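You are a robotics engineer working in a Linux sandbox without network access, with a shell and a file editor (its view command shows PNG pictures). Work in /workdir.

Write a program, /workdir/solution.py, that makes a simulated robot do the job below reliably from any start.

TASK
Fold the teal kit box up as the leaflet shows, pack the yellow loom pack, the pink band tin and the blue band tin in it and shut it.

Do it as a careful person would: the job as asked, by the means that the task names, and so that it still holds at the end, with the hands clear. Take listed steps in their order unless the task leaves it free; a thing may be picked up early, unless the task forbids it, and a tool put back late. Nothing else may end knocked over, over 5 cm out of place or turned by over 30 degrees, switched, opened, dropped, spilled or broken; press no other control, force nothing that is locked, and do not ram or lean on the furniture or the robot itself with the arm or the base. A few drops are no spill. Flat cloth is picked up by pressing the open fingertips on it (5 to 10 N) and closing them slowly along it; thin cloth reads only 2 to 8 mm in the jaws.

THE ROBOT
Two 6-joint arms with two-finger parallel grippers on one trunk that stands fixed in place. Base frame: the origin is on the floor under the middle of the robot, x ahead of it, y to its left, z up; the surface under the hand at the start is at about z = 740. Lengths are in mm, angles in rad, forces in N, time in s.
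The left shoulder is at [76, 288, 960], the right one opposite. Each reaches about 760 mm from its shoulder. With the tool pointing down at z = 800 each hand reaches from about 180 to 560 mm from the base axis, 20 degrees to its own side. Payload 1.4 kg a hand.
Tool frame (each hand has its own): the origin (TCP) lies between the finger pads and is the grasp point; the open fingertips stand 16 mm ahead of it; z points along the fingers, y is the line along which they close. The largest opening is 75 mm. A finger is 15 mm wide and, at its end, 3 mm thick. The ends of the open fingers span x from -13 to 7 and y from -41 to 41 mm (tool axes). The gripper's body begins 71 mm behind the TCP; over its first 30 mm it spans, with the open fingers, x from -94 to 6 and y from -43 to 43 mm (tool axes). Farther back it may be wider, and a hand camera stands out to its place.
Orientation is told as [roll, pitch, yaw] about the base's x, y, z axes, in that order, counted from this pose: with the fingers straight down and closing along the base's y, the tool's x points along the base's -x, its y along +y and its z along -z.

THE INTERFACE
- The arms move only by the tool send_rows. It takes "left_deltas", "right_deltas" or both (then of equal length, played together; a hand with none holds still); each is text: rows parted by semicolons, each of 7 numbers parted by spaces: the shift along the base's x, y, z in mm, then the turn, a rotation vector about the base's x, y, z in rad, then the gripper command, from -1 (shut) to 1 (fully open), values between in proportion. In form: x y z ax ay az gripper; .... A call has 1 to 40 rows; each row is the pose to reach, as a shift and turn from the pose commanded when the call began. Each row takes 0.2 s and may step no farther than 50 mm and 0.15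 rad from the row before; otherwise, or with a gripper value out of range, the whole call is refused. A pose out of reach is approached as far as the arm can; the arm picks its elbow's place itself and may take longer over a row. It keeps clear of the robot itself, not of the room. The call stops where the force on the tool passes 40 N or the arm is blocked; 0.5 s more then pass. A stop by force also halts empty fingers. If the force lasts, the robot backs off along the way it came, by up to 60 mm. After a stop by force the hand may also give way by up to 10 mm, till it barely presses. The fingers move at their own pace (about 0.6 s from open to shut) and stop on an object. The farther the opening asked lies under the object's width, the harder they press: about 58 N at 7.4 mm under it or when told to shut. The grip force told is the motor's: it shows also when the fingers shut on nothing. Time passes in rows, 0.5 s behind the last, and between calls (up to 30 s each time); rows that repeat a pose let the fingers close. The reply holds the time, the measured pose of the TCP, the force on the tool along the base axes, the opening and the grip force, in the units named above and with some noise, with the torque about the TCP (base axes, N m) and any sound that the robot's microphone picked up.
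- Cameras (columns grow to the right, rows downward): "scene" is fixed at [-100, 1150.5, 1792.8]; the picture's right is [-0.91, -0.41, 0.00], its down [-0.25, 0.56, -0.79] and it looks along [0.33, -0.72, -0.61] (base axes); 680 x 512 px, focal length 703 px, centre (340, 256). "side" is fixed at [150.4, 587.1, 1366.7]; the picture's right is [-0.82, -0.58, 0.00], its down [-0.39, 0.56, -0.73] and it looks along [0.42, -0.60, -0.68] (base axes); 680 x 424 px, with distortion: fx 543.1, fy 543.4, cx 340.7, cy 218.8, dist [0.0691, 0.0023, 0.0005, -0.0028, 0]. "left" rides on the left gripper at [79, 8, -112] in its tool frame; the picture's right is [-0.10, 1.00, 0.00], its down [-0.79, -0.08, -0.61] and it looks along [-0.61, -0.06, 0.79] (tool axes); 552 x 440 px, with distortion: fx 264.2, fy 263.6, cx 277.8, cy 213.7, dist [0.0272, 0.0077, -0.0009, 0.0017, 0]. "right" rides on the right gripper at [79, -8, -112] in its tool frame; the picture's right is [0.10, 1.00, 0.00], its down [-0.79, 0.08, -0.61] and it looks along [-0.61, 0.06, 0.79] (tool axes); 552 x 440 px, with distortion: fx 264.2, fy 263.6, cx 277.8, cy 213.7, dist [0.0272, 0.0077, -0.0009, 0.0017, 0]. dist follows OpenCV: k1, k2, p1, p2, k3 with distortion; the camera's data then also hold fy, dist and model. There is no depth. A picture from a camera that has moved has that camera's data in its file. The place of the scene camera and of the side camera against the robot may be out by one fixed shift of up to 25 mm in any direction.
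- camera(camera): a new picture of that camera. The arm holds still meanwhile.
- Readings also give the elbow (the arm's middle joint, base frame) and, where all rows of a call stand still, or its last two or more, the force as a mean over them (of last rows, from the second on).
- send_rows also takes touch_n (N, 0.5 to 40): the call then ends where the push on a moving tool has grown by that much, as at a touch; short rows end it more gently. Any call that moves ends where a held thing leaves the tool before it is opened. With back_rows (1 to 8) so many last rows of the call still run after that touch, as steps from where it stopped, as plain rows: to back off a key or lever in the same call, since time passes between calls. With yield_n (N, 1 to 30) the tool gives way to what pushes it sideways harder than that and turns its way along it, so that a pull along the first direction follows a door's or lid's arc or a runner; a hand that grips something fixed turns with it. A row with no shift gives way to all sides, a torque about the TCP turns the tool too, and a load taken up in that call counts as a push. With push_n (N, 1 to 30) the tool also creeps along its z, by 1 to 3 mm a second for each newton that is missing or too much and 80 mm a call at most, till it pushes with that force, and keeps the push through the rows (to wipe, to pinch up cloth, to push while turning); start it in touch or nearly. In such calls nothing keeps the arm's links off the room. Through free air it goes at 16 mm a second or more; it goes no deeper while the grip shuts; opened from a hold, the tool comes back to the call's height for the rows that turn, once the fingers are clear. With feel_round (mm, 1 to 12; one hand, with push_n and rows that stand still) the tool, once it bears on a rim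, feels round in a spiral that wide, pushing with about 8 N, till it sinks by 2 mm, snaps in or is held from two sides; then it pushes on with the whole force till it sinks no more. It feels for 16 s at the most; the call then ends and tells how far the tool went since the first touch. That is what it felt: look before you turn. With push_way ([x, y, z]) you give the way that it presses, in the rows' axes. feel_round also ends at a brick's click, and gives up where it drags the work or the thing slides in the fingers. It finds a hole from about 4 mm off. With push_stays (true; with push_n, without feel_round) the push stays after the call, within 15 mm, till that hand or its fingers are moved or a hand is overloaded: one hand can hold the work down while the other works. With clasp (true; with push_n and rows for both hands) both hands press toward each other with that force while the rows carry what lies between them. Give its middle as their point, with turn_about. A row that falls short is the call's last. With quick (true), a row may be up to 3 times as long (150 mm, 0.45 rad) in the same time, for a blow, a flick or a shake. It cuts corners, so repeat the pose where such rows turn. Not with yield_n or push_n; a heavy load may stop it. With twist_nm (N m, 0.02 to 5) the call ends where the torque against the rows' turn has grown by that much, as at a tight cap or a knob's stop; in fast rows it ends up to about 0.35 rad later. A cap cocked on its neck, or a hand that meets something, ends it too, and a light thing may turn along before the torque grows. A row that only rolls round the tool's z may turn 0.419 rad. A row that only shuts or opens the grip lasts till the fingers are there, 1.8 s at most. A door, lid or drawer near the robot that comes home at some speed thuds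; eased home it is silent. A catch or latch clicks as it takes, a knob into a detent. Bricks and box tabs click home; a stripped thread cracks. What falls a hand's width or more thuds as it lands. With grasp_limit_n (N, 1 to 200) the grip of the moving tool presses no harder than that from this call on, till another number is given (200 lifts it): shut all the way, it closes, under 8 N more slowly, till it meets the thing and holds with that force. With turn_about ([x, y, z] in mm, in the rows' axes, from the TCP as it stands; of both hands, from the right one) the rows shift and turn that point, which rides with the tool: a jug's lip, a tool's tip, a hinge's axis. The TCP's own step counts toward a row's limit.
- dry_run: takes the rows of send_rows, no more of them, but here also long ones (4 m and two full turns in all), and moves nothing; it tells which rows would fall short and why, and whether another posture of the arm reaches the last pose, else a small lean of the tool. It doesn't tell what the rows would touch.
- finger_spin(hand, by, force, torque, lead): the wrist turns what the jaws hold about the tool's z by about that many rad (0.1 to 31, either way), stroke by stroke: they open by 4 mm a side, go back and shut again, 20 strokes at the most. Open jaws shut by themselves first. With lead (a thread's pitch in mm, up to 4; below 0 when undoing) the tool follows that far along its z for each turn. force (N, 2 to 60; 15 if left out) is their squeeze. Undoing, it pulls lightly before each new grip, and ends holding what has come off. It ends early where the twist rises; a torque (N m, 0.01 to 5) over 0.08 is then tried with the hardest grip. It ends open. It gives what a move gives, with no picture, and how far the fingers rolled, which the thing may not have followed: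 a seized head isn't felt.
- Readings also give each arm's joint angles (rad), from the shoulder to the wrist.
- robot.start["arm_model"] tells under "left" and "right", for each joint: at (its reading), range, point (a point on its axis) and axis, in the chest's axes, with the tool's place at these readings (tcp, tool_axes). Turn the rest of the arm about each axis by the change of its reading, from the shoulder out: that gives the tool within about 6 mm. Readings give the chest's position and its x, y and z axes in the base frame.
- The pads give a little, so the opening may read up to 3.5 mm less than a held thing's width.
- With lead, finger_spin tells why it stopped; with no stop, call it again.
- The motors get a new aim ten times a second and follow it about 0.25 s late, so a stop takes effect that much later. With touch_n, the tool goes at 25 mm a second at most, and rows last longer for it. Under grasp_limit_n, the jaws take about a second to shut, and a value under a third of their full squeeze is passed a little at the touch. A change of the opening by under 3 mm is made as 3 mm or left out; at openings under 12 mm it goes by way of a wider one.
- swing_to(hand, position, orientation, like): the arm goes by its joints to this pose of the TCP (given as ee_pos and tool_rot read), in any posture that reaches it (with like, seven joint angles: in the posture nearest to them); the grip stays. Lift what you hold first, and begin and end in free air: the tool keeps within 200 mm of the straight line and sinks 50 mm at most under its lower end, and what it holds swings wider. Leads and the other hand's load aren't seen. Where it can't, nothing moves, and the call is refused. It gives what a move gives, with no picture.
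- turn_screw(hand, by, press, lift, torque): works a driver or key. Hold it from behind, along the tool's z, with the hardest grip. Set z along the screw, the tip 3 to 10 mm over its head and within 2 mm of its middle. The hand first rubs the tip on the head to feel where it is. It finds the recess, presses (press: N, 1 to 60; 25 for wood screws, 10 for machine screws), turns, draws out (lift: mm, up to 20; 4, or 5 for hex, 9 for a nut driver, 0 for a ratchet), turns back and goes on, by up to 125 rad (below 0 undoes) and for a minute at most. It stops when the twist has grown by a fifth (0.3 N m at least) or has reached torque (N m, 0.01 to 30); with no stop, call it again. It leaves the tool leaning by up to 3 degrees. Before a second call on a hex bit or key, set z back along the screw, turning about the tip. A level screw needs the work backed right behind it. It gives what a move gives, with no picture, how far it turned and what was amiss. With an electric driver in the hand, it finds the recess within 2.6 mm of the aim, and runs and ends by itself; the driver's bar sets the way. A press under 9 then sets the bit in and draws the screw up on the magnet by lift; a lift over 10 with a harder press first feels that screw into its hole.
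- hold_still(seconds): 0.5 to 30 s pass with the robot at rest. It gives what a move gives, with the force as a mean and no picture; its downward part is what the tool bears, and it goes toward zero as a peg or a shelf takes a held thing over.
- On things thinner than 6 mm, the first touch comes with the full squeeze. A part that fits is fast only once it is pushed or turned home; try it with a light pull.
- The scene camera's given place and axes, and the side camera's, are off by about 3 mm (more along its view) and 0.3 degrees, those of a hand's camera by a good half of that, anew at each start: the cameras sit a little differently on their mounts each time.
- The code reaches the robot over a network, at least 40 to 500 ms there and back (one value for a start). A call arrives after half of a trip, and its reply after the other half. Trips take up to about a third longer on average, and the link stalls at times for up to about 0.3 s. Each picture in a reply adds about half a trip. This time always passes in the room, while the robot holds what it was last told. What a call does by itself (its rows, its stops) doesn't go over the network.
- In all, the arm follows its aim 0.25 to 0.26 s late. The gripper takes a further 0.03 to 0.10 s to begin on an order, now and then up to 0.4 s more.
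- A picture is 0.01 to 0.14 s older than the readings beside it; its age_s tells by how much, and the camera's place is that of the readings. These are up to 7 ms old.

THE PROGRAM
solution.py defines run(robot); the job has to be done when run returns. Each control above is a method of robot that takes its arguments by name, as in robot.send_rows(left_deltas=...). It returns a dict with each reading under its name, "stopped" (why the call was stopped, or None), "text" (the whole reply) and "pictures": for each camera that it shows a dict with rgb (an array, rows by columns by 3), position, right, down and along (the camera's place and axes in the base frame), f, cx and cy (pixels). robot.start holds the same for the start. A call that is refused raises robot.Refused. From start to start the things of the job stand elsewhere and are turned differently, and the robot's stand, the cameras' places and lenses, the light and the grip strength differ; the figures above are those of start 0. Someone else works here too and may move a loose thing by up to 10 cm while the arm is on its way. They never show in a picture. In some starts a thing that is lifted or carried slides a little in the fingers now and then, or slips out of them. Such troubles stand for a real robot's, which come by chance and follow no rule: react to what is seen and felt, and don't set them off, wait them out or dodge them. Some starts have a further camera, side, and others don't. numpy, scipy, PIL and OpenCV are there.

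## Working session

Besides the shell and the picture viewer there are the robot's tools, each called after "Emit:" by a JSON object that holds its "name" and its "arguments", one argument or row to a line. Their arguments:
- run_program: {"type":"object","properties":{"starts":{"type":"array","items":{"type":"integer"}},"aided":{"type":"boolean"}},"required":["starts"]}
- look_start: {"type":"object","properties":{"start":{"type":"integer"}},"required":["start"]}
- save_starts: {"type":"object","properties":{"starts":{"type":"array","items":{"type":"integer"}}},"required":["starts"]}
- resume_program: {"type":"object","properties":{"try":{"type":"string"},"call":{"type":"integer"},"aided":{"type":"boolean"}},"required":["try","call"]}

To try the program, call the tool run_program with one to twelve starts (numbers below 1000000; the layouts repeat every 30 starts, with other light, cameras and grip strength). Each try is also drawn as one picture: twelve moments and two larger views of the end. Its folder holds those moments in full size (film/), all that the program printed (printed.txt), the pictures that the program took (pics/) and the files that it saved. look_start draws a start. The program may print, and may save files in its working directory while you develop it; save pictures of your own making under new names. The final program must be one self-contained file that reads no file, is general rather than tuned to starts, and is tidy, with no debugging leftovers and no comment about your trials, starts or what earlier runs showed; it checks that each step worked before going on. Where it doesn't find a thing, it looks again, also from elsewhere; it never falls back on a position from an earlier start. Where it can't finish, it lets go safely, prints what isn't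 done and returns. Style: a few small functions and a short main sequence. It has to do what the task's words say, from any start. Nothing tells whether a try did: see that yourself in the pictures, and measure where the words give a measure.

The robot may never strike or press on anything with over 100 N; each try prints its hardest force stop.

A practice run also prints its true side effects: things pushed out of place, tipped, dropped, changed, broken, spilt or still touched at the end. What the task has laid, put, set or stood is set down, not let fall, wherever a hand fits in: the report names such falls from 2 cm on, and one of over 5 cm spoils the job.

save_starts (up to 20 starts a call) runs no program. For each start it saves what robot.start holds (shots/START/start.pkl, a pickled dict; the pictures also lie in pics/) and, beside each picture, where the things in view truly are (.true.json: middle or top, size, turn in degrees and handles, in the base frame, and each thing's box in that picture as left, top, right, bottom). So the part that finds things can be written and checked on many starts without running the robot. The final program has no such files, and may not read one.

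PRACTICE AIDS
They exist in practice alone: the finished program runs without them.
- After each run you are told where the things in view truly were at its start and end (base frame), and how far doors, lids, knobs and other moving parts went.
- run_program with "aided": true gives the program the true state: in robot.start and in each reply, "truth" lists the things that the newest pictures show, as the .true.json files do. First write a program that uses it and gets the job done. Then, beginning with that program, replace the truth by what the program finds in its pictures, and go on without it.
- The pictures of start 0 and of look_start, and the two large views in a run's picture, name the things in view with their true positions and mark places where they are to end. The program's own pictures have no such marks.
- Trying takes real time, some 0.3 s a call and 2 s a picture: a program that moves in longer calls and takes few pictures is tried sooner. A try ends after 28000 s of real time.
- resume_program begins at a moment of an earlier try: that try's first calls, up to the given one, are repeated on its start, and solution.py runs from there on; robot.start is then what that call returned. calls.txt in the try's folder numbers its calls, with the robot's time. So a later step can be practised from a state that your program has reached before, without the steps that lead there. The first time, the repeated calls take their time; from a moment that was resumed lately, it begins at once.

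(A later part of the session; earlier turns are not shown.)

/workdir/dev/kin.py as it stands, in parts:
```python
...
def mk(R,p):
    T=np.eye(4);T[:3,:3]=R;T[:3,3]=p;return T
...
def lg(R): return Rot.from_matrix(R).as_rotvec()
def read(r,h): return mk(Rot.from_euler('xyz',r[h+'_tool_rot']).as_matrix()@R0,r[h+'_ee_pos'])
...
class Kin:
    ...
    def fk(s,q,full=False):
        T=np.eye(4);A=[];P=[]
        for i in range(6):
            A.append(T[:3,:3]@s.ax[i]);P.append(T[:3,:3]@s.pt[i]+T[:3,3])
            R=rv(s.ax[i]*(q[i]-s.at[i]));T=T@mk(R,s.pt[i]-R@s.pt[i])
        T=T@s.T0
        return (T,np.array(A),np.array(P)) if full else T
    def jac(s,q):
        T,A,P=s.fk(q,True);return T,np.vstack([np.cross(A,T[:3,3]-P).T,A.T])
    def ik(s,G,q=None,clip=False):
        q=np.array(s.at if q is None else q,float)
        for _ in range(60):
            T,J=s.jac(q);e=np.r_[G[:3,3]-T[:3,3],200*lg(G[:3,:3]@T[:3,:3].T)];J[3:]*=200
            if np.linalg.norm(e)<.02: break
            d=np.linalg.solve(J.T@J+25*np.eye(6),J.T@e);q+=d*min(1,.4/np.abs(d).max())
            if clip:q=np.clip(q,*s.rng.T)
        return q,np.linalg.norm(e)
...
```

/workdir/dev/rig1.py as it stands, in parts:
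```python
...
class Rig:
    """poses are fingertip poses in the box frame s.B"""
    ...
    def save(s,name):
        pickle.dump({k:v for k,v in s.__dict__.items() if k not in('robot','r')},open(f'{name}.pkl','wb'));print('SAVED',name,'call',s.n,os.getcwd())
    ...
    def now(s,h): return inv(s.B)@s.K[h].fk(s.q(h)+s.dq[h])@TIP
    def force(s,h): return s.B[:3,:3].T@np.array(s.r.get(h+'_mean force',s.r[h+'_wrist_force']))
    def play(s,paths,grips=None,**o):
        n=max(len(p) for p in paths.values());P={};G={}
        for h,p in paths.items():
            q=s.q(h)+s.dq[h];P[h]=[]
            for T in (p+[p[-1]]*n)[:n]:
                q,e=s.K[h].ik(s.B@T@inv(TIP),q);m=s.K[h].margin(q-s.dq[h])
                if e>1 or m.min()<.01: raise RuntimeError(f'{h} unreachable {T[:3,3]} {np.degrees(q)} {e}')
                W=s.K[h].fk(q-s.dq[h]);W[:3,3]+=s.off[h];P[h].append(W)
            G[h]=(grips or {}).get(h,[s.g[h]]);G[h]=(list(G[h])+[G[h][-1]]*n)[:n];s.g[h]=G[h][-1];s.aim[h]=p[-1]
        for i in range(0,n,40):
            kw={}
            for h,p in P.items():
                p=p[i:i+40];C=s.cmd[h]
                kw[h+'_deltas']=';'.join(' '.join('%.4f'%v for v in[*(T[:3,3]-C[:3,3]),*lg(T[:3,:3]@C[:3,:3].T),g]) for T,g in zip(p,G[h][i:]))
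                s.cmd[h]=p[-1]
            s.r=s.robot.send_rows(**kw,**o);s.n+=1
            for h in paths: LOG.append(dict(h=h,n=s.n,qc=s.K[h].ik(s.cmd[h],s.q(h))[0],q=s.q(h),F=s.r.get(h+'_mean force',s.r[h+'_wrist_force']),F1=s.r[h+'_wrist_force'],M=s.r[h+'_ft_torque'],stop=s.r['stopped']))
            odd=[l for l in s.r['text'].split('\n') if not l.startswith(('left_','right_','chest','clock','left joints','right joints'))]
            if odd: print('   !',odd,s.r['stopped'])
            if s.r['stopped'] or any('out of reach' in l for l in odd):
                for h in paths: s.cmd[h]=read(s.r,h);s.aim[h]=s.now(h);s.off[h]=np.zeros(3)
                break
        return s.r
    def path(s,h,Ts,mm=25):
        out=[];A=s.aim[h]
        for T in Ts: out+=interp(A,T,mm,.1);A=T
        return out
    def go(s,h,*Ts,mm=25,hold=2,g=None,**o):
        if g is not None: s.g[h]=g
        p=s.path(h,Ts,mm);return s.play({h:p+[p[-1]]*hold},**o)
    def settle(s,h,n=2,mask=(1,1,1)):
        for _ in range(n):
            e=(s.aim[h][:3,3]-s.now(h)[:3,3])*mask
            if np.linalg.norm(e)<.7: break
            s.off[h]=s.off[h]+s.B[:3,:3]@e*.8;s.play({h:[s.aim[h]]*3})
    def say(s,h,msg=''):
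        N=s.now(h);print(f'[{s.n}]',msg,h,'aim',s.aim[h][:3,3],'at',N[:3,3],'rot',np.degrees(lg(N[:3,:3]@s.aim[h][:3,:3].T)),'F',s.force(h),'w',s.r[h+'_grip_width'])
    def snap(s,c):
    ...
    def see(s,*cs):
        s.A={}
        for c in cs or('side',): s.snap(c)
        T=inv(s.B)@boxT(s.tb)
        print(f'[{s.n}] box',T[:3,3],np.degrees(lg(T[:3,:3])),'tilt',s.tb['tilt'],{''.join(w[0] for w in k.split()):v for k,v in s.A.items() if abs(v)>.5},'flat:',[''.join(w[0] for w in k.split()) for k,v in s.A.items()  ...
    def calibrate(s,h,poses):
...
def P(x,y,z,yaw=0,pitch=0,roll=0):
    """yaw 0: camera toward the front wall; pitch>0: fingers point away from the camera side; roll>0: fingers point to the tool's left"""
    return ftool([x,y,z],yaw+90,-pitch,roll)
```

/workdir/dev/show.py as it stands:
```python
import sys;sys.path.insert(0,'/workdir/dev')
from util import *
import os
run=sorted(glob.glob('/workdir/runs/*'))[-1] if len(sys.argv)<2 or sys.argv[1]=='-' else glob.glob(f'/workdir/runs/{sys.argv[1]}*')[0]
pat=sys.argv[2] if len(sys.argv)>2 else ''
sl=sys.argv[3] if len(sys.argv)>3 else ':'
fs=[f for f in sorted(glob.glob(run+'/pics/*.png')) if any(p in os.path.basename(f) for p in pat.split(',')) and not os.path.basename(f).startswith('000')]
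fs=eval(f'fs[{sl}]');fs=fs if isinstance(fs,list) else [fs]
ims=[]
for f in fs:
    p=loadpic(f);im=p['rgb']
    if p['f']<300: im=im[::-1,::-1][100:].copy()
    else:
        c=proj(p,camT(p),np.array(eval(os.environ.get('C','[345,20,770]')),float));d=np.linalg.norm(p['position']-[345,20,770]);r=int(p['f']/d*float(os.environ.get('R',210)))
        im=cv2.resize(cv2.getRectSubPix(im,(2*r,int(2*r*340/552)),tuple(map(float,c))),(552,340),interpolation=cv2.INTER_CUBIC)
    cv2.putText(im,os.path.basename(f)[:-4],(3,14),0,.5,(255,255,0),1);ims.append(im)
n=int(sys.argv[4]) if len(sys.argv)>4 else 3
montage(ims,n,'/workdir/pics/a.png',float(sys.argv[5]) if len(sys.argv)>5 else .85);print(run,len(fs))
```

```bash
cd /workdir; python3 - <<'EOF'
import sys;sys.path.insert(0,'dev')
from kin import *
import pickle
from scipy.optimize import least_squares
np.set_printoptions(precision=2,suppress=True,linewidth=200)
L,K=pickle.load(open('runs/007_start29/log.pkl','rb'));K=K['right']
L=[d for d in L if d['h']=='right']
for d in L:
    T,J=K.jac(d['q']);J[:3]/=1000;d['J']=J;d['Jt']=J[:3]+np.cross(J[3:].T,T[:3,2]*.016).T;d['e']=d['q']-d['qc']
def r1(k): return np.concatenate([np.linalg.lstsq(d['J'][:3].T,k*d['e'],rcond=None)[0]-d['F'] for d in L])
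x=least_squares(r1,[80,80,80,10,10,10]);print(x.x,x.fun.std())
def r2(k): return np.concatenate([np.linalg.solve(d['J'].T,k*d['e'])[:3]-d['F'] for d in L])
x=least_squares(r2,[80,80,80,10,10,10]);print(x.x,x.fun.std())
sg=np.array([.4,.6,.6,.08,.08,.06])
for k4 in(5,8,10,15,20,40):
    k=np.array([80,80,80,k4,10,10]);R=[]
    for d in L:
        F=np.linalg.lstsq(d['Jt'].T/sg[:,None],k*d['e']/sg,rcond=None)[0];R.append((k*d['e']-d['Jt'].T@F))
        if k4==10: print(F,np.array(d['F']),R[-1])
    print(k4,np.std(R,0),np.mean(R,0))
EOF
```

```text
[70.74 66.23 89.52 23.14  7.92 22.16] 1.3601436549638284
[69.15 62.8  22.23 17.05 11.7  17.14] 2.0357956609490673
5 [0.39 0.61 0.84 0.02 0.05 0.05] [ 0.15 -0.14  0.16 -0.01  0.02  0.02]
8 [0.4  0.6  0.8  0.02 0.05 0.05] [ 0.18 -0.11  0.02 -0.    0.02  0.02]
[-0.48 -0.19  2.27] [-2.82 -0.33  1.92] [ 0.07  1.29 -2.24  0.04  0.02  0.04]
[-0.35 -0.17  2.52] [-0.65  0.04  1.13] [ 0.11  0.95 -1.68  0.03  0.03  0.05]
[-0.42 -0.22  3.95] [2.46 0.75 3.25] [ 0.13  0.67 -1.21  0.02  0.03  0.05]
[-0.84 -0.53  9.7 ] [1.7  0.64 9.27] [ 0.15  0.42 -0.76  0.01  0.03  0.04]
[-0.84  0.62  9.68] [1.87 2.86 8.89] [ 0.52  0.36 -0.73  0.01  0.09  0.11]
[-0.39 -1.11  9.15] [-5.58 -4.04  9.38] [-0.52 -0.75  1.39 -0.02 -0.07 -0.05]
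[-1.26 -0.25  9.18] [-5.72  0.11  9.05] [ 0.57 -0.43  0.71 -0.01  0.07  0.05]
[ 0.08 -0.62  9.68] [4.18 0.23 8.82] [-0.23  0.19 -0.33  0.01 -0.05 -0.08]
[-0.49 -0.37  9.39] [-4.11 -1.02  9.09] [ 0.13 -0.34  0.58 -0.01  0.02  0.01]
[-0.08 -0.02 -2.12] [ 0.58  0.48 -2.2 ] [ 0.01 -0.05  0.09 -0.    0.    0.  ]
[-0.55 -0.79  1.18] [-1.85  0.11  2.66] [ 0.21  0.02 -0.36  0.01  0.02  0.  ]
[-0.63 -0.7   1.74] [-0.64  0.26  2.  ] [ 0.15 -0.05 -0.1   0.    0.01 -0.01]
[-3.3  -2.68  8.07] [-2.78 -1.14  8.72] [ 0.65 -0.33 -0.09  0.01  0.05 -0.02]
[-7.92 -6.03 19.05] [-8.41 -3.45 19.41] [ 1.01 -0.64  0.01  0.03  0.05 -0.11]
[-7.51 -4.48 17.58] [-5.05 -1.19 16.6 ] [ 0.8  -0.27 -0.75  0.02  0.09  0.06]
[-9.07 -7.57 22.08] [-11.2   -7.89  21.4 ] [ 0.05 -0.07  0.12 -0.    0.   -0.  ]
[-9.11 -6.12 20.7 ] [-10.68  -3.45  19.68] [ 0.95 -0.55  0.05 -0.01  0.12  0.11]
[-7.46 -5.85 18.92] [-3.29 -5.34 17.5 ] [ 0.03  0.13 -0.5   0.01  0.01  0.02]
[-7.77 -5.73 19.13] [-10.2   -4.41  19.73] [ 0.77 -0.66  0.75 -0.03  0.1   0.08]
[ 0.42  1.13 -1.96] [-0.29 -0.17 -2.23] [-0.51  0.22  0.33 -0.03 -0.02  0.09]
[ 0.05 -0.44  0.62] [0.15 0.46 1.99] [ 0.13 -0.56  0.65 -0.01  0.01 -0.  ]
[-0.07 -0.55  0.63] [-2.22  0.43  1.78] [ 0.07 -0.41  0.57 -0.01  0.01  0.01]
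[-0.64 -1.73  2.78] [-3.81 -0.22  4.61] [ 0.42 -0.94  0.52 -0.    0.04 -0.  ]
[-2.   -4.25  8.74] [-6.46 -3.14 11.12] [ 0.39 -0.86  0.38 -0.01  0.02 -0.04]
[-1.66 -1.8   6.73] [-0.33 -0.39  8.29] [ 0.69 -1.01 -0.41  0.03  0.09  0.04]
[-2.28 -6.94 11.54] [-6.76 -7.5  11.69] [-0.26 -0.06  1.04 -0.03 -0.05 -0.04]
[-3.   -3.94  8.97] [-6.75 -2.52 10.73] [ 0.32 -0.77  0.35  0.    0.06  0.06]
[-1.24 -4.6   9.54] [ 2.79 -5.15  8.26] [-0.03  0.24 -0.37  0.   -0.02 -0.05]
[-1.85 -4.18  9.18] [-5.08 -3.52 10.09] [ 0.11 -0.53  0.64 -0.01  0.02  0.02]
[0.17 0.24 1.01] [ 1.56 -0.83 -1.78] [-0.68  1.06  0.14 -0.01 -0.06  0.04]
[-0.18  0.16 -0.33] [ 2.7   0.76 -1.96] [-0.21  0.85 -1.    0.02 -0.01  0.01]
10 [0.41 0.6  0.78 0.02 0.05 0.05] [ 0.19 -0.09 -0.07  0.    0.02  0.02]
15 [0.44 0.6  0.77 0.02 0.05 0.05] [ 0.24 -0.04 -0.3   0.01  0.03  0.01]
20 [0.47 0.61 0.81 0.02 0.05 0.06] [ 0.28  0.   -0.54  0.02  0.03  0.01]
40 [0.63 0.66 1.31 0.05 0.06 0.11] [ 0.46  0.19 -1.47  0.05  0.04 -0.02]
```

```bash
cd /workdir; python3 - <<'EOF'
s=open('dev/rig1.py').read()
s=s.replace("LOG=[]\n","LOG=[]\nKP=np.array([80,80,80,10,10,10.]);SG=np.array([.4,.6,.7,.06,.06,.05])\n")
s=s.replace("    def force(s,h): return s.B[:3,:3].T@np.array(s.r.get(h+'_mean force',s.r[h+'_wrist_force']))",
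"""    def Jt(s,h,q):
        T,J=s.K[h].jac(q);return s.B[:3,:3].T@(J[:3]+np.cross(J[3:].T,T[:3,2]*16).T)/1000
    def force(s,h):
        q=s.q(h);e=s.K[h].ik(s.cmd[h],q)[0]-q
        return np.linalg.lstsq(s.Jt(h,q).T/SG[:,None],KP*e/SG,rcond=None)[0]""")
s=s.replace("def play(s,paths,grips=None,**o):","def play(s,paths,grips=None,forces=None,**o):")
s=s.replace("            for T in (p+[p[-1]]*n)[:n]:\n","""            if not hasattr(s,'F'): s.F={h:np.zeros(3) for h in H}
            F=list((forces or {}).get(h,[s.F[h]]));F=(F+[F[-1]]*n)[:n];s.F[h]=np.array(F[-1],float)
            for T,f in zip((p+[p[-1]]*n)[:n],F):
""")
s=s.replace("W=s.K[h].fk(q-s.dq[h]);","W=s.K[h].fk(q-s.dq[h]+s.Jt(h,q).T@f/KP);")
s=s.replace("""    def go(s,h,*Ts,mm=25,hold=2,g=None,**o):
        if g is not None: s.g[h]=g
        p=s.path(h,Ts,mm);return s.play({h:p+[p[-1]]*hold},**o)""","""    def go(s,h,*Ts,mm=25,hold=1,g=None,F=None,**o):
        if g is not None: s.g[h]=g
        if not hasattr(s,'F'): s.F={h:np.zeros(3) for h in H}
        p=s.path(h,Ts or [s.aim[h]],mm);F=s.F[h] if F is None else np.array(F,float)
        n=int(np.linalg.norm(F-s.F[h])/2.5)+1;p=p+[p[-1]]*max(0,n-len(p))
        return s.play({h:p+[p[-1]]*hold},forces={h:[s.F[h]+(F-s.F[h])*(k+1)/len(p) for k in range(len(p))]},**o)
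    def shifted(s,h,d): T=s.aim[h].copy();T[:3,3]+=d;return T
    def land(s,h,z,F):
        T=s.aim[h].copy();T[2,3]=z;s.go(h,T,mm=6,F=[0,0,-2.5],hold=2);T=T.copy();T[2,3]=s.now(h)[2,3];s.go(h,T,F=F,hold=2)""")
s=s.replace("s.aim[h]=s.now(h);s.off[h]=np.zeros(3)\n                break","s.aim[h]=s.now(h);s.off[h]=np.zeros(3);s.F[h]=np.zeros(3)\n                break")
s=s.replace("""'rot',np.degrees(lg(N[:3,:3]@s.aim[h][:3,:3].T)),'F',s.force(h),'w',s.r[h+'_grip_width'])""","""'F',s.force(h),*(('w',s.r[h+'_grip_width']) if s.r[h+'_grip_width']>.3 else ()))""")
s=s.replace(""",'flat:',[''.join(w[0] for w in k.split()) for k,v in s.A.items() if abs(v)<=.5])""",")")
open('dev/rig1.py','w').write(s)
EOF
cat > solution.py <<'EOF'
import sys;sys.path.insert(0,'/workdir/dev')
from rig1 import *
def run(robot):
    g=Rig(robot,'/workdir/runs/005_start29/cal.pkl')
    g.go('left',P(-65,10,20,-75,30),g=-1);g.settle('left')
    g.land('left',3,[0,0,-14]);g.say('left')
    g.go('right',P(75,-112,60,45,0),P(75,-112,12,45,0),g=-1);g.settle('right');g.say('right')
    g.land('right',0,[0,0,-1]);g.say('right');z=g.aim['right'][2,3]
    g.see('right','side');g.save('a')
    g.go('right',P(75,-106,z,45),F=[0,3,-1],mm=3,hold=2);g.say('right')
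    g.go('right',F=[0,4,-.5],hold=2);g.say('right')
    g.see('right')
    for dz in(3,6,10,15):
        g.go('right',P(75,-106+dz*.2,z+dz,45),F=[0,3,1],mm=3,hold=2);g.say('right');g.see('right')
EOF
```

```text
(no output)
```

Emit:
{"name": "resume_program", "arguments": {
  "try": "005_start29",
  "call": 14,
  "aided": true
}}

```text
start 29: the program ran to its end; ended at 57 s after 23 calls; force stops 0; side effects: kit box is still touched; picture: runs/008_start29/film.png
truly, at the start (base frame, mm): teal kit box middle [345.0, 20.0, 741.0], turned -99.0 degrees; yellow loom pack middle [407.0, -291.0, 758.0], turned -46.0 degrees; teal kit box inside top [349.0, 19.0, 742.0], turned -99.0 degrees; pink band tin middle [300.0, -395.0, 757.0], turned -46.0 degrees; blue band tin middle [353.0, -343.0, 757.0], turned -46.0 degrees; party goods board middle [353.0, -343.0, 744.0], turned -46.0 degrees; teal kit box front wall middle [270.0, 32.0, 741.0], turned to 0.0 degrees (shut 90.0, open 0.0); teal kit box right front ear middle [255.0, -72.0, 741.0], turned to -0.0 degrees (shut 90.0, open 0.0); teal kit box right outer wall middle [327.0, -90.0, 741.0], turned to -0.0 degrees (shut 90.0, open 0.0); teal kit box right inner wall middle [319.0, -143.0, 741.0], turned to -0.0 degrees (shut 90.0, open 0.0); teal kit box right wall top middle [323.0, -117.0, 741.0], turned to -0.0 degrees (shut 90.0, open 0.0); teal kit box left front ear middle [288.0, 136.0, 741.0], turned to -0.0 degrees (shut 90.0, open 0.0); teal kit box back wall middle [420.0, 8.0, 741.0], turned to -0.0 degrees (shut 90.0, open 0.0); teal kit box left outer wall middle [362.0, 130.0, 741.0], turned to -0.0 degrees (shut 90.0, open 0.0); teal kit box right back ear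 middle [402.0, -96.0, 741.0], turned to 0.0 degrees (shut 90.0, open 0.0); teal kit box left wall top middle [366.0, 157.0, 741.0], turned to -0.0 degrees (shut 90.0, open 0.0)
truly, at the end (base frame, mm): teal kit box middle [345.0, 20.0, 741.0], turned -99.0 degrees; yellow loom pack middle [407.0, -291.0, 758.0], turned -46.0 degrees; teal kit box inside top [349.0, 19.0, 742.0], turned -99.0 degrees; pink band tin middle [300.0, -395.0, 757.0], turned -46.0 degrees; blue band tin middle [353.0, -343.0, 757.0], turned -46.0 degrees; teal kit box left outer wall middle [362.0, 129.0, 741.0], turned to 0.0 degrees (shut 90.0, open 0.0); teal kit box right front ear middle [256.0, -73.0, 741.0], turned to 0.0 degrees (shut 90.0, open 0.0); teal kit box left wall top middle [366.0, 156.0, 741.0], turned to -0.0 degrees (shut 90.0, open 0.0); teal kit box front wall middle [271.0, 31.0, 741.0], turned to 0.0 degrees (shut 90.0, open 0.0); teal kit box left back ear middle [435.0, 113.0, 741.0], turned to 0.0 degrees (shut 90.0, open 0.0); teal kit box left front ear middle [288.0, 135.0, 741.0], turned to 0.0 degrees (shut 90.0, open 0.0); teal kit box left inner wall middle [370.0, 183.0, 741.0], turned to -0.0 degrees (shut 90.0, open 0.0); teal kit box right outer wall middle [329.0, -90.0, 741.0], turned to 0.0 degrees (shut 90.0, open 0.0); teal kit box back wall middle [421.0, 8.0, 741.0], turned to 0.0 degrees (shut 90.0, open 0.0); teal kit box right wall top middle [325.0, -117.0, 741.0], turned to -0.0 degrees (shut 90.0, open 0.0); teal kit box right inner wall middle [321.0, -143.0, 741.0], turned to -0.0 degrees (shut 90.0, open 0.0)
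truly, parts that move: teal kit box front wall turns from 90 (shut) to 0 (open) degrees: 0 at the start, 0 to 0 on the way, 0 at the end; teal kit box right front ear turns from 90 (shut) to 0 (open) degrees: -0 at the start, -0 to -0 on the way, 0 at the end; teal kit box right outer wall turns from 90 (shut) to 0 (open) degrees: -0 at the start, -0 to -0 on the way, 0 at the end; teal kit box right inner wall turns from 90 (shut) to 0 (open) degrees: -0 at the start, -0 to -0 on the way, -0 at the end; teal kit box right wall top turns from 90 (shut) to 0 (open) degrees: -0 at the start, -0 to -0 on the way, -0 at the end; teal kit box left front ear turns from 90 (shut) to 0 (open) degrees: -0 at the start, -0 to -0 on the way, 0 at the end; teal kit box back wall turns from 90 (shut) to 0 (open) degrees: -0 at the start, -0 to -0 on the way, 0 at the end; teal kit box left outer wall turns from 90 (shut) to 0 (open) degrees: -0 at the start, -0 to -0 on the way, 0 at the end
[19]  left aim [-65.   10.    5.3] at [-68.6   3.7   3.8] F [  1.3   0.7 -16.1]
[22]  right aim [  75. -112.   12.] at [  75.1 -113.3   11.6] F [ 0.1  0.1 -0.6]
   ! ["right hand out of reach, approached as far as the arm can: row 3 (row 3: the arm would meet the robot's body; short by 3.0 mm and 0.0 rad)"] None
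[24]  right aim [  75.  -112.     0.3] at [  77.3 -112.9    0.4] F [ 0.2 -0.2 -1.1]
[26] box [0. 0. 1.] [0. 0. 0.] tilt 0 {}
SAVED a call 26 /workdir/runs/008_start29
   ! ["right hand out of reach, approached as far as the arm can: row 1 (row 1: the arm would meet the robot's body; short by 8.0 mm and 0.017 rad)"] None
[27]  right aim [  77.3 -112.9    0.4] at [  77.3 -112.9    0.4] F [0. 0. 0.]
   ! ["right hand out of reach, approached as far as the arm can: row 1 (row 1: the arm would meet the robot's body; short by 11.0 mm and 0.052 rad)"] None
[28]  right aim [  77.3 -112.9    0.4] at [  77.3 -112.9    0.4] F [0. 0. 0.]
[29] box [0. 0. 1.] [0. 0. 0.] tilt 0 {}
   ! ["right hand out of reach, approached as far as the arm can: row 2 (row 2: the arm would meet the robot's body; short by 6.0 mm and 0.017 rad)"] None
[30]  right aim [  76.3 -105.9    1.3] at [  76.3 -105.9    1.3] F [0. 0. 0.]
[31] box [0. 0. 1.] [0. 0. 0.] tilt 0 {}
[32]  right aim [  75.  -104.8    6.3] at [ 68.5 -88.3   6.2] F [-0.1  0.3  1.4]
[33] box [0. 0. 1.] [0. 0. 0.] tilt 0 {}
[34]  right aim [  75.  -104.    10.3] at [ 68.1 -87.    7.9] F [0.3 0.2 2.9]
[35] box [0. 0. 1.] [0. 0. 0.] tilt 0 {}
[36]  right aim [  75.  -103.    15.3] at [ 68.  -85.1  11.9] F [0.3 0.2 3.5]
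[37] box [0. 0. 1.] [0. 0. 0.] tilt 0 {}
```

```bash
cd /workdir; cat >> dev/rig1.py <<'EOF'
def sh(x=0,y=0,z=0): return mk(np.eye(3),[x,y,z])
EOF
cat > solution.py <<'EOF'
import sys;sys.path.insert(0,'/workdir/dev')
from rig1 import *
def run(robot):
    g=Rig(robot,'/workdir/runs/005_start29/cal.pkl')
    g.go('left',P(-35,10,20,-75,25),g=-1);g.settle('left')
    g.land('left',3,[0,0,-14]);g.say('left')
    p=lambda x,z,r=15:P(x,0,z,0,0,r)@sh(0,37.5)
    g.go('right',p(197,60),p(197,12),g=1);g.settle('right');g.say('right')
    g.land('right',p(0,0)[2,3],[0,0,-1]);g.say('right');z=g.aim['right'][2,3]-p(0,0)[2,3];print(z,p(189,0)[:3,3])
    g.see('right');g.save('a')
    g.go('right',p(189,z),F=[-3,0,-1],mm=3,hold=2);g.say('right')
    g.go('right',F=[-4,0,-.5],hold=2);g.say('right')
    g.see('right')
    for dz in(3,6,10,15):
        g.go('right',p(189-dz*.2,z+dz),F=[-3,0,1],mm=3,hold=2);g.say('right');g.see('right')
EOF
```

```text
(no output)
```

Emit:
{"name": "resume_program", "arguments": {
  "try": "005_start29",
  "call": 14,
  "aided": true
}}

```text
start 29: the program ran to its end; ended at 58 s after 22 calls; force stops 0; side effects: kit box is still touched; picture: runs/009_start29/film.png
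truly, at the start (base frame, mm): teal kit box middle [345.0, 20.0, 741.0], turned -99.0 degrees; yellow loom pack middle [407.0, -291.0, 758.0], turned -46.0 degrees; teal kit box inside top [349.0, 19.0, 742.0], turned -99.0 degrees; pink band tin middle [300.0, -395.0, 757.0], turned -46.0 degrees; blue band tin middle [353.0, -343.0, 757.0], turned -46.0 degrees; party goods board middle [353.0, -343.0, 744.0], turned -46.0 degrees; teal kit box front wall middle [270.0, 32.0, 741.0], turned to 0.0 degrees (shut 90.0, open 0.0); teal kit box right front ear middle [255.0, -72.0, 741.0], turned to -0.0 degrees (shut 90.0, open 0.0); teal kit box right outer wall middle [327.0, -90.0, 741.0], turned to -0.0 degrees (shut 90.0, open 0.0); teal kit box right inner wall middle [319.0, -143.0, 741.0], turned to -0.0 degrees (shut 90.0, open 0.0); teal kit box right wall top middle [323.0, -117.0, 741.0], turned to -0.0 degrees (shut 90.0, open 0.0); teal kit box left front ear middle [288.0, 136.0, 741.0], turned to -0.0 degrees (shut 90.0, open 0.0); teal kit box back wall middle [420.0, 8.0, 741.0], turned to -0.0 degrees (shut 90.0, open 0.0); teal kit box left outer wall middle [362.0, 130.0, 741.0], turned to -0.0 degrees (shut 90.0, open 0.0); teal kit box right back ear middle [402.0, -96.0, 741.0], turned to 0.0 degrees (shut 90.0, open 0.0); teal kit box left wall top middle [366.0, 157.0, 741.0], turned to -0.0 degrees (shut 90.0, open 0.0)
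truly, at the end (base frame, mm): teal kit box middle [345.0, 20.0, 741.0], turned -99.0 degrees; yellow loom pack middle [407.0, -291.0, 758.0], turned -46.0 degrees; teal kit box inside top [349.0, 20.0, 742.0], turned -99.0 degrees; pink band tin middle [300.0, -395.0, 757.0], turned -46.0 degrees; blue band tin middle [353.0, -343.0, 757.0], turned -46.0 degrees; teal kit box right wall top middle [323.0, -116.0, 741.0], turned to 1.2 degrees (shut 90.0, open 0.0); teal kit box right inner wall middle [319.0, -142.0, 742.0], turned to 1.3 degrees (shut 90.0, open 0.0); teal kit box right outer wall middle [327.0, -89.0, 741.0], turned to 0.2 degrees (shut 90.0, open 0.0); teal kit box left outer wall middle [362.0, 130.0, 741.0], turned to 0.0 degrees (shut 90.0, open 0.0); teal kit box back wall middle [420.0, 8.0, 741.0], turned to 0.0 degrees (shut 90.0, open 0.0); teal kit box right front ear middle [255.0, -72.0, 741.0], turned to 0.0 degrees (shut 90.0, open 0.0); teal kit box left back ear middle [435.0, 113.0, 741.0], turned to 0.0 degrees (shut 90.0, open 0.0); teal kit box front wall middle [270.0, 32.0, 741.0], turned to 0.0 degrees (shut 90.0, open 0.0); teal kit box left wall top middle [367.0, 157.0, 741.0], turned to -0.0 degrees (shut 90.0, open 0.0); teal kit box right back ear middle [402.0, -95.0, 741.0], turned to 0.0 degrees (shut 90.0, open 0.0); teal kit box left front ear middle [288.0, 136.0, 741.0], turned to 0.0 degrees (shut 90.0, open 0.0)
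truly, parts that move: teal kit box front wall turns from 90 (shut) to 0 (open) degrees: 0 at the start, 0 to 0 on the way, 0 at the end; teal kit box right front ear turns from 90 (shut) to 0 (open) degrees: -0 at the start, -0 to -0 on the way, 0 at the end; teal kit box right outer wall turns from 90 (shut) to 0 (open) degrees: -0 at the start, -0 to 1.6 on the way, 0.2 at the end; teal kit box right inner wall turns from 90 (shut) to 0 (open) degrees: -0 at the start, -0 to 1.7 on the way, 1.3 at the end; teal kit box right wall top turns from 90 (shut) to 0 (open) degrees: -0 at the start, -0 to 1.8 on the way, 1.2 at the end; teal kit box left front ear turns from 90 (shut) to 0 (open) degrees: -0 at the start, -0 to -0 on the way, 0 at the end; teal kit box back wall turns from 90 (shut) to 0 (open) degrees: -0 at the start, -0 to -0 on the way, 0 at the end; teal kit box left outer wall turns from 90 (shut) to 0 (open) degrees: -0 at the start, -0 to -0 on the way, 0 at the end
[19]  left aim [-35.   10.    5.5] at [-39.5   4.    4.1] F [  1.    0.6 -15.6]
[22]  right aim [160.8   0.   21.7] at [161.2  -1.8  20.8] F [-0.7 -0.3 -0.9] w 75.0
[24]  right aim [160.8   0.    9. ] at [163.2  -3.9   8.9] F [-1.4 -0.1 -3.1] w 75.0
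-0.6855659741062912 [152.8   0.    9.7]
[25] box [0. 0. 1.] [0. 0. 0.] tilt 0 {}
SAVED a call 25 /workdir/runs/009_start29
[26]  right aim [152.8   0.    9. ] at [153.   -4.    9.5] F [-3.9 -0.1 -3.1] w 75.0
[27]  right aim [152.8   0.    9. ] at [152.6  -3.9   9.6] F [-5.   0.1 -2.5] w 75.0
[28] box [0. 0. 1.] [0. 0. 0.] tilt 0 {}
[29]  right aim [152.2   0.   12. ] at [152.7  -3.8  10. ] F [-3.2  0.1  0.9] w 75.0
[30] box [0. 0. 1.] [0. 0. 0.] tilt 0 {}
[31]  right aim [151.6   0.   15. ] at [152.5  -3.9  11.4] F [-2.8  0.1  1.8] w 75.0
[32] box [0. 0. 1.] [0. 0. 0.] tilt 0 {'row': 1.0}
[33]  right aim [150.8   0.   19. ] at [152.4  -3.8  16.2] F [-3.3 -0.   0.9] w 75.0
[34] box [0. 0. 1.] [0. 0. 0.] tilt 0 {'riw': 1.7, 'rwt': 1.8, 'row': 1.6}
[35]  right aim [149.8   0.   24. ] at [137.7   0.3  26.7] F [-1.1  0.3  0.6] w 75.0
[36] box [0. 0. 1.] [0. 0. 0.] tilt 0 {'rwt': 1.2, 'riw': 1.3}
```

```bash
cd /workdir; python3 dev/show.py - right 1:
```

```text
/workdir/runs/009_start29 5
```

View /workdir/pics/a.png

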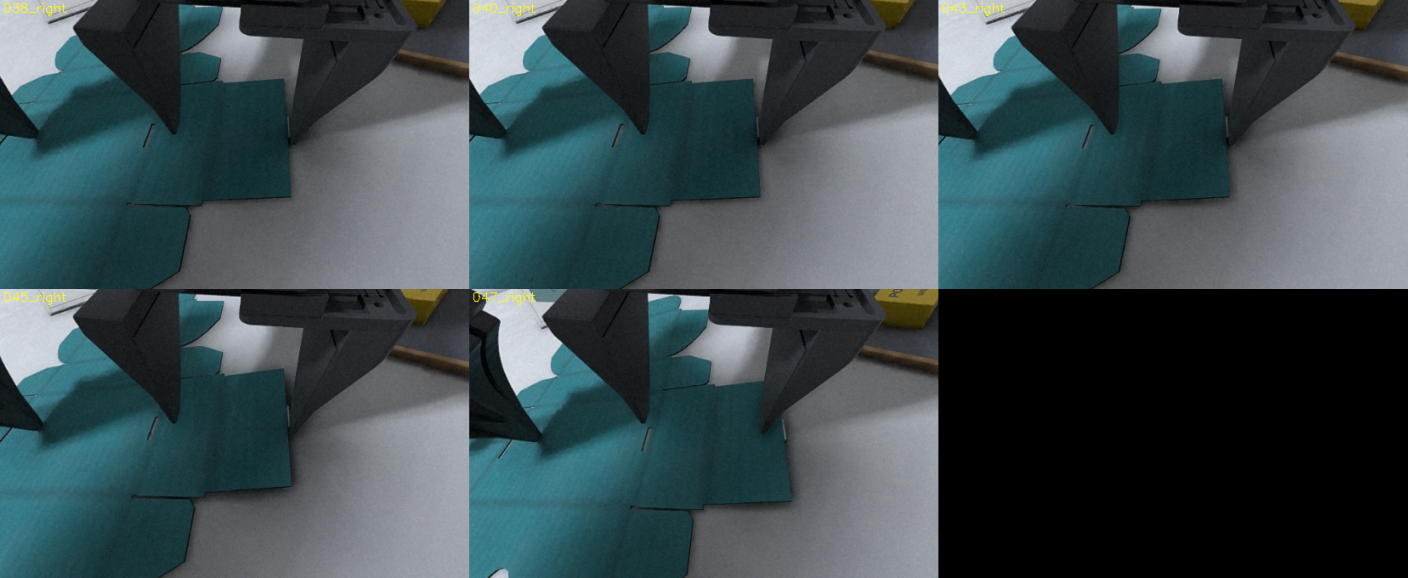

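```bash
cd /workdir; cat > solution.py <<'EOF'
import sys;sys.path.insert(0,'/workdir/dev')
from rig1 import *
def run(robot):
    g=Rig(robot,'/workdir/runs/009_start29/a.pkl')
    p=lambda x,z,r=15:P(x,0,z,0,0,r)@sh(0,37.5)
    g.go('right',p(189,-.7),F=[-3.5,0,-.5],mm=3,hold=2);g.say('right')
    g.go('right',p(189,3,20),p(189,7,30),p(188,10,40),F=[-3.5,0,1.5],mm=6,hold=1);g.say('right');g.see('right')
    g.go('right',p(170,10,45),F=[0,0,0],mm=6,hold=1);g.say('right');g.see('right');g.save('a')
    g.go('right',p(165,30,45),p(200,30,45),mm=10);g.say('right');g.see('right')
    g.go('right',P(200,0,30,0,0,45),g=-1);g.go('right',P(170,0,5,0,0,45),P(135,0,5,0,0,45),mm=10);g.say('right');g.see('right')
    for a in(30,50,70,90):
        c,s=np.cos(np.radians(a)),np.sin(np.radians(a))
        g.go('right',P(86+40*c+4*s,0,40*s-4*c+1,0,0,45),mm=8,hold=2);g.say('right');g.see('right')
        g.go('right',P(140,0,6,0,0,45),mm=12,hold=2);g.see('right')
    g.save('b')
EOF
```

```text
(no output)
```

Emit:
{"name": "resume_program", "arguments": {
  "try": "009_start29",
  "call": 25,
  "aided": true
}}

```text
start 29: the program ran to its end; ended at 81 s after 26 calls; force stops 0; side effects: kit box is still touched; picture: runs/010_start29/film.png
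truly, at the start (base frame, mm): teal kit box middle [345.0, 20.0, 741.0], turned -99.0 degrees; yellow loom pack middle [407.0, -291.0, 758.0], turned -46.0 degrees; teal kit box inside top [349.0, 19.0, 742.0], turned -99.0 degrees; pink band tin middle [300.0, -395.0, 757.0], turned -46.0 degrees; blue band tin middle [353.0, -343.0, 757.0], turned -46.0 degrees; party goods board middle [353.0, -343.0, 744.0], turned -46.0 degrees; teal kit box front wall middle [270.0, 32.0, 741.0], turned to 0.0 degrees (shut 90.0, open 0.0); teal kit box right front ear middle [255.0, -72.0, 741.0], turned to -0.0 degrees (shut 90.0, open 0.0); teal kit box right outer wall middle [327.0, -90.0, 741.0], turned to -0.0 degrees (shut 90.0, open 0.0); teal kit box right inner wall middle [319.0, -143.0, 741.0], turned to -0.0 degrees (shut 90.0, open 0.0); teal kit box right wall top middle [323.0, -117.0, 741.0], turned to -0.0 degrees (shut 90.0, open 0.0); teal kit box left front ear middle [288.0, 136.0, 741.0], turned to -0.0 degrees (shut 90.0, open 0.0); teal kit box back wall middle [420.0, 8.0, 741.0], turned to -0.0 degrees (shut 90.0, open 0.0); teal kit box left outer wall middle [362.0, 130.0, 741.0], turned to -0.0 degrees (shut 90.0, open 0.0); teal kit box right back ear middle [402.0, -96.0, 741.0], turned to 0.0 degrees (shut 90.0, open 0.0); teal kit box left wall top middle [366.0, 157.0, 741.0], turned to -0.0 degrees (shut 90.0, open 0.0)
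truly, at the end (base frame, mm): teal kit box middle [345.0, 20.0, 741.0], turned -99.0 degrees; yellow loom pack middle [407.0, -291.0, 758.0], turned -46.0 degrees; teal kit box inside top [349.0, 20.0, 742.0], turned -99.0 degrees; pink band tin middle [300.0, -395.0, 757.0], turned -46.0 degrees; blue band tin middle [353.0, -343.0, 757.0], turned -46.0 degrees; teal kit box right wall top middle [323.0, -116.0, 741.0], turned to 0.0 degrees (shut 90.0, open 0.0); teal kit box right inner wall middle [319.0, -143.0, 741.0], turned to -0.0 degrees (shut 90.0, open 0.0); teal kit box right outer wall middle [327.0, -89.0, 741.0], turned to 0.3 degrees (shut 90.0, open 0.0); teal kit box left outer wall middle [362.0, 130.0, 741.0], turned to 0.0 degrees (shut 90.0, open 0.0); teal kit box right front ear middle [255.0, -72.0, 741.0], turned to 0.0 degrees (shut 90.0, open 0.0); teal kit box back wall middle [420.0, 8.0, 741.0], turned to 0.0 degrees (shut 90.0, open 0.0); teal kit box left back ear middle [435.0, 113.0, 741.0], turned to 0.0 degrees (shut 90.0, open 0.0); teal kit box front wall middle [270.0, 32.0, 741.0], turned to 0.0 degrees (shut 90.0, open 0.0); teal kit box right back ear middle [402.0, -96.0, 741.0], turned to 0.0 degrees (shut 90.0, open 0.0); teal kit box left wall top middle [367.0, 157.0, 741.0], turned to -0.0 degrees (shut 90.0, open 0.0); teal kit box left front ear middle [288.0, 136.0, 741.0], turned to 0.0 degrees (shut 90.0, open 0.0)
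truly, parts that move: teal kit box front wall turns from 90 (shut) to 0 (open) degrees: 0 at the start, 0 to 0 on the way, 0 at the end; teal kit box right front ear turns from 90 (shut) to 0 (open) degrees: -0 at the start, -0 to -0 on the way, 0 at the end; teal kit box right outer wall turns from 90 (shut) to 0 (open) degrees: -0 at the start, -0 to 0.3 on the way, 0.3 at the end; teal kit box right inner wall turns from 90 (shut) to 0 (open) degrees: -0 at the start, -0 to -0 on the way, -0 at the end; teal kit box right wall top turns from 90 (shut) to 0 (open) degrees: -0 at the start, -0 to -0 on the way, 0 at the end; teal kit box left front ear turns from 90 (shut) to 0 (open) degrees: -0 at the start, -0 to -0 on the way, 0 at the end; teal kit box back wall turns from 90 (shut) to 0 (open) degrees: -0 at the start, -0 to -0 on the way, 0 at the end; teal kit box left outer wall turns from 90 (shut) to 0 (open) degrees: -0 at the start, -0 to -0 on the way, 0 at the end
[26]  right aim [152.8   0.    9. ] at [152.7  -2.4  10.3] F [-4.6 -0.3 -3.2] w 75.0
[27]  right aim [159.3   0.   34.1] at [144.1   0.8  44.9] F [0.5 0.4 0.9] w 75.0
[28] box [0. 0. 1.] [0. 0. 0.] tilt 0 {}
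[29]  right aim [143.5   0.   36.5] at [141.8  -1.5  37.4] F [-0.9  0.  -0.5] w 75.0
[30] box [0. 0. 1.] [0. 0. 0.] tilt 0 {}
SAVED a call 30 /workdir/runs/010_start29
[31]  right aim [173.5   0.   56.5] at [171.7  -4.4  54.2] F [0.7 0.4 0.8] w 75.0
[32] box [0. 0. 1.] [0. 0. 0.] tilt 0 {}
[34]  right aim [135.   0.   5.] at [133.5  -3.2   5.9] F [-0.9 -0.1 -1. ]
[35] box [0. 0. 1.] [0. 0. 0.] tilt 0 {}
[36]  right aim [122.6   0.   17.5] at [121.5  -3.7  15.3] F [ 0.4 -0.2 -0. ]
[37] box [0. 0. 1.] [0. 0. 0.] tilt 0 {}
[39] box [0. 0. 1.] [0. 0. 0.] tilt 0 {}
[40]  right aim [114.8   0.   29.1] at [113.5  -5.   26. ] F [ 1.5 -0.3  0.6]
[41] box [0. 0. 1.] [0. 0. 0.] tilt 0 {}
[43] box [0. 0. 1.] [0. 0. 0.] tilt 0 {}
[44]  right aim [103.4   0.   37.2] at [102.9  -3.5  33.9] F [ 0.8 -0.5  0.1]
[45] box [0. 0. 1.] [0. 0. 0.] tilt 0 {}
[47] box [0. 0. 1.] [0. 0. 0.] tilt 0 {}
[48]  right aim [90.  0. 41.] at [89.6 -5.2 37.8] F [ 0.4 -0.2 -0.4]
[49] box [0. 0. 1.] [0. 0. 0.] tilt 0 {}
[51] box [0. 0. 1.] [0. 0. 0.] tilt 0 {}
SAVED b call 51 /workdir/runs/010_start29
```

```bash
cd /workdir; python3 dev/show.py - right 1:
```

```text
/workdir/runs/010_start29 12
```

View /workdir/pics/a.png

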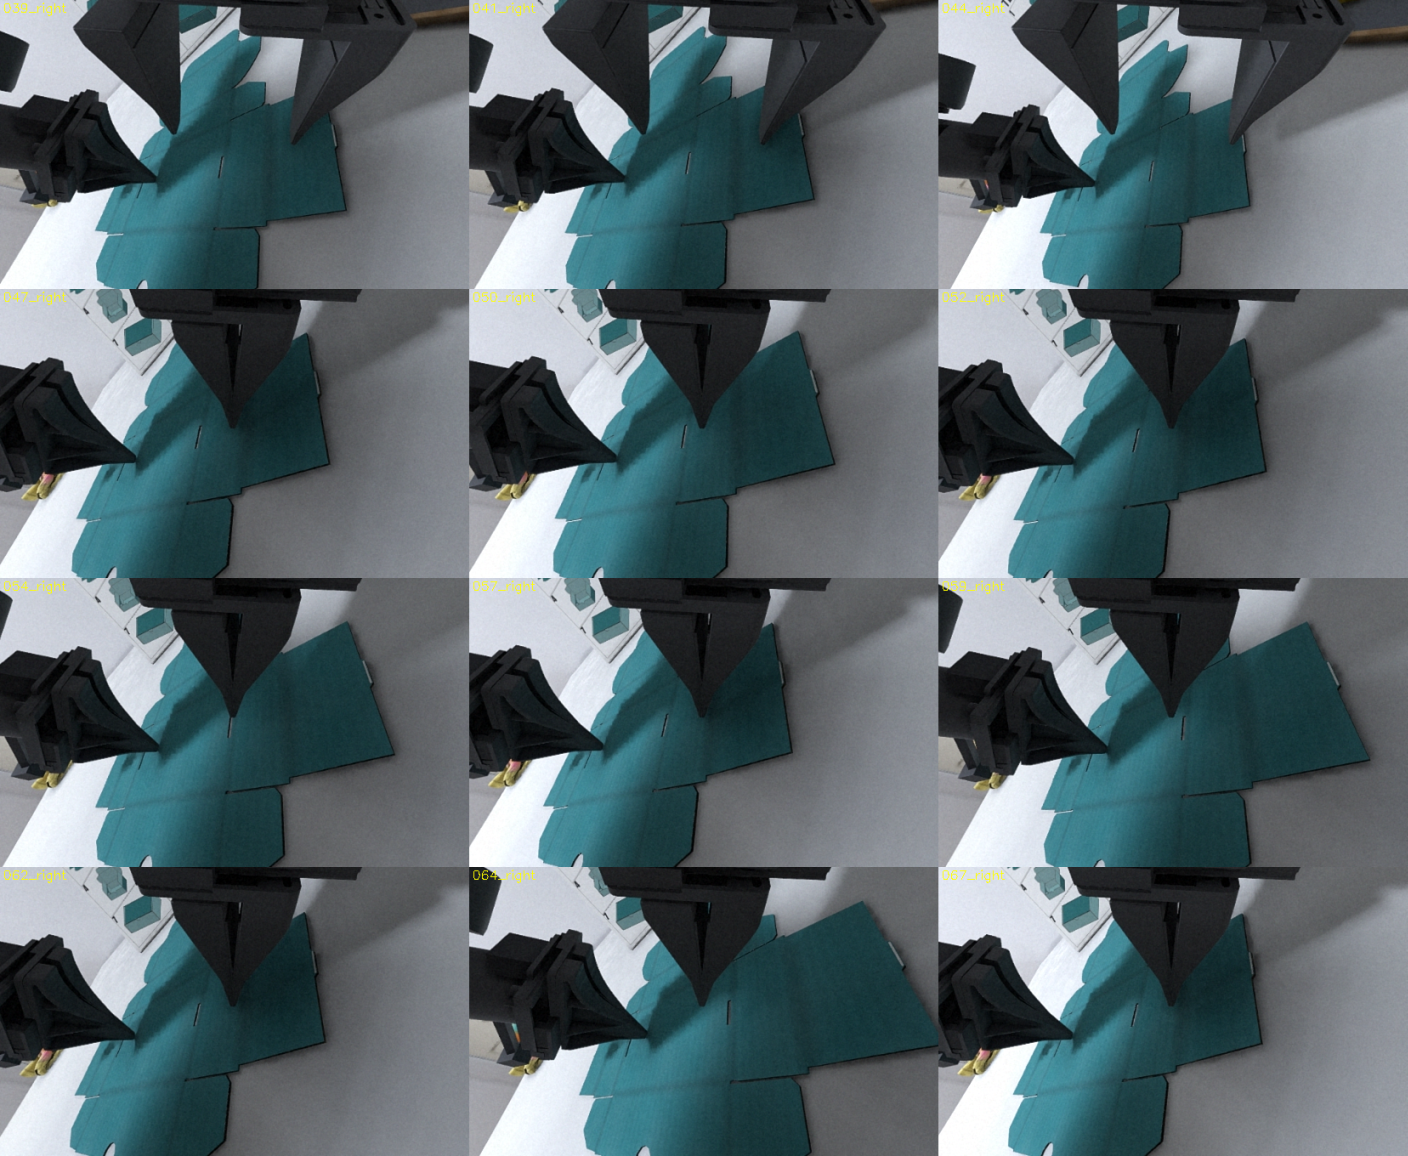

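```bash
cd /workdir; cat > solution.py <<'EOF'
import sys;sys.path.insert(0,'/workdir/dev')
from rig1 import *
def run(robot):
    g=Rig(robot,'/workdir/runs/009_start29/a.pkl')
    for r,f,mm in((0,2,2),(0,3.5,2),(7,2,2),(7,3.5,2),(-7,3,2),(15,2,2),(7,3,5)):
        p=lambda x,z:P(x,-25,z,0,0,r)@sh(0,37.5)
        g.go('right',p(194,10),F=[0,0,0],g=1)
        g.land('right',p(0,0)[2,3],[0,0,-1.5]);z=g.aim['right'][2,3]-p(0,0)[2,3]
        g.go('right',p(189,z),F=[-f,0,-1.5],mm=3,hold=1)
        g.go('right',F=[-f,0,0],hold=1);a=g.now('right')[:3,3]-p(0,0)[:3,3];F=g.force('right')
        g.go('right',p(188.5,z+10),F=[-f,0,1],mm=mm,hold=0);print('TRY',r,f,mm,'z0 %.1f'%z,a,F,'->',g.now('right')[:3,3]-p(0,0)[:3,3],g.force('right'));g.see('right')
        g.go('right',p(196,12),p(196,25),p(175,25),F=[0,0,0]);g.see('right')
        g.go('right',p(175,2),F=[0,0,-4]);g.go('right',p(175,15),F=[0,0,0],hold=0)
    g.see('right')
EOF
```

```text
(no output)
```

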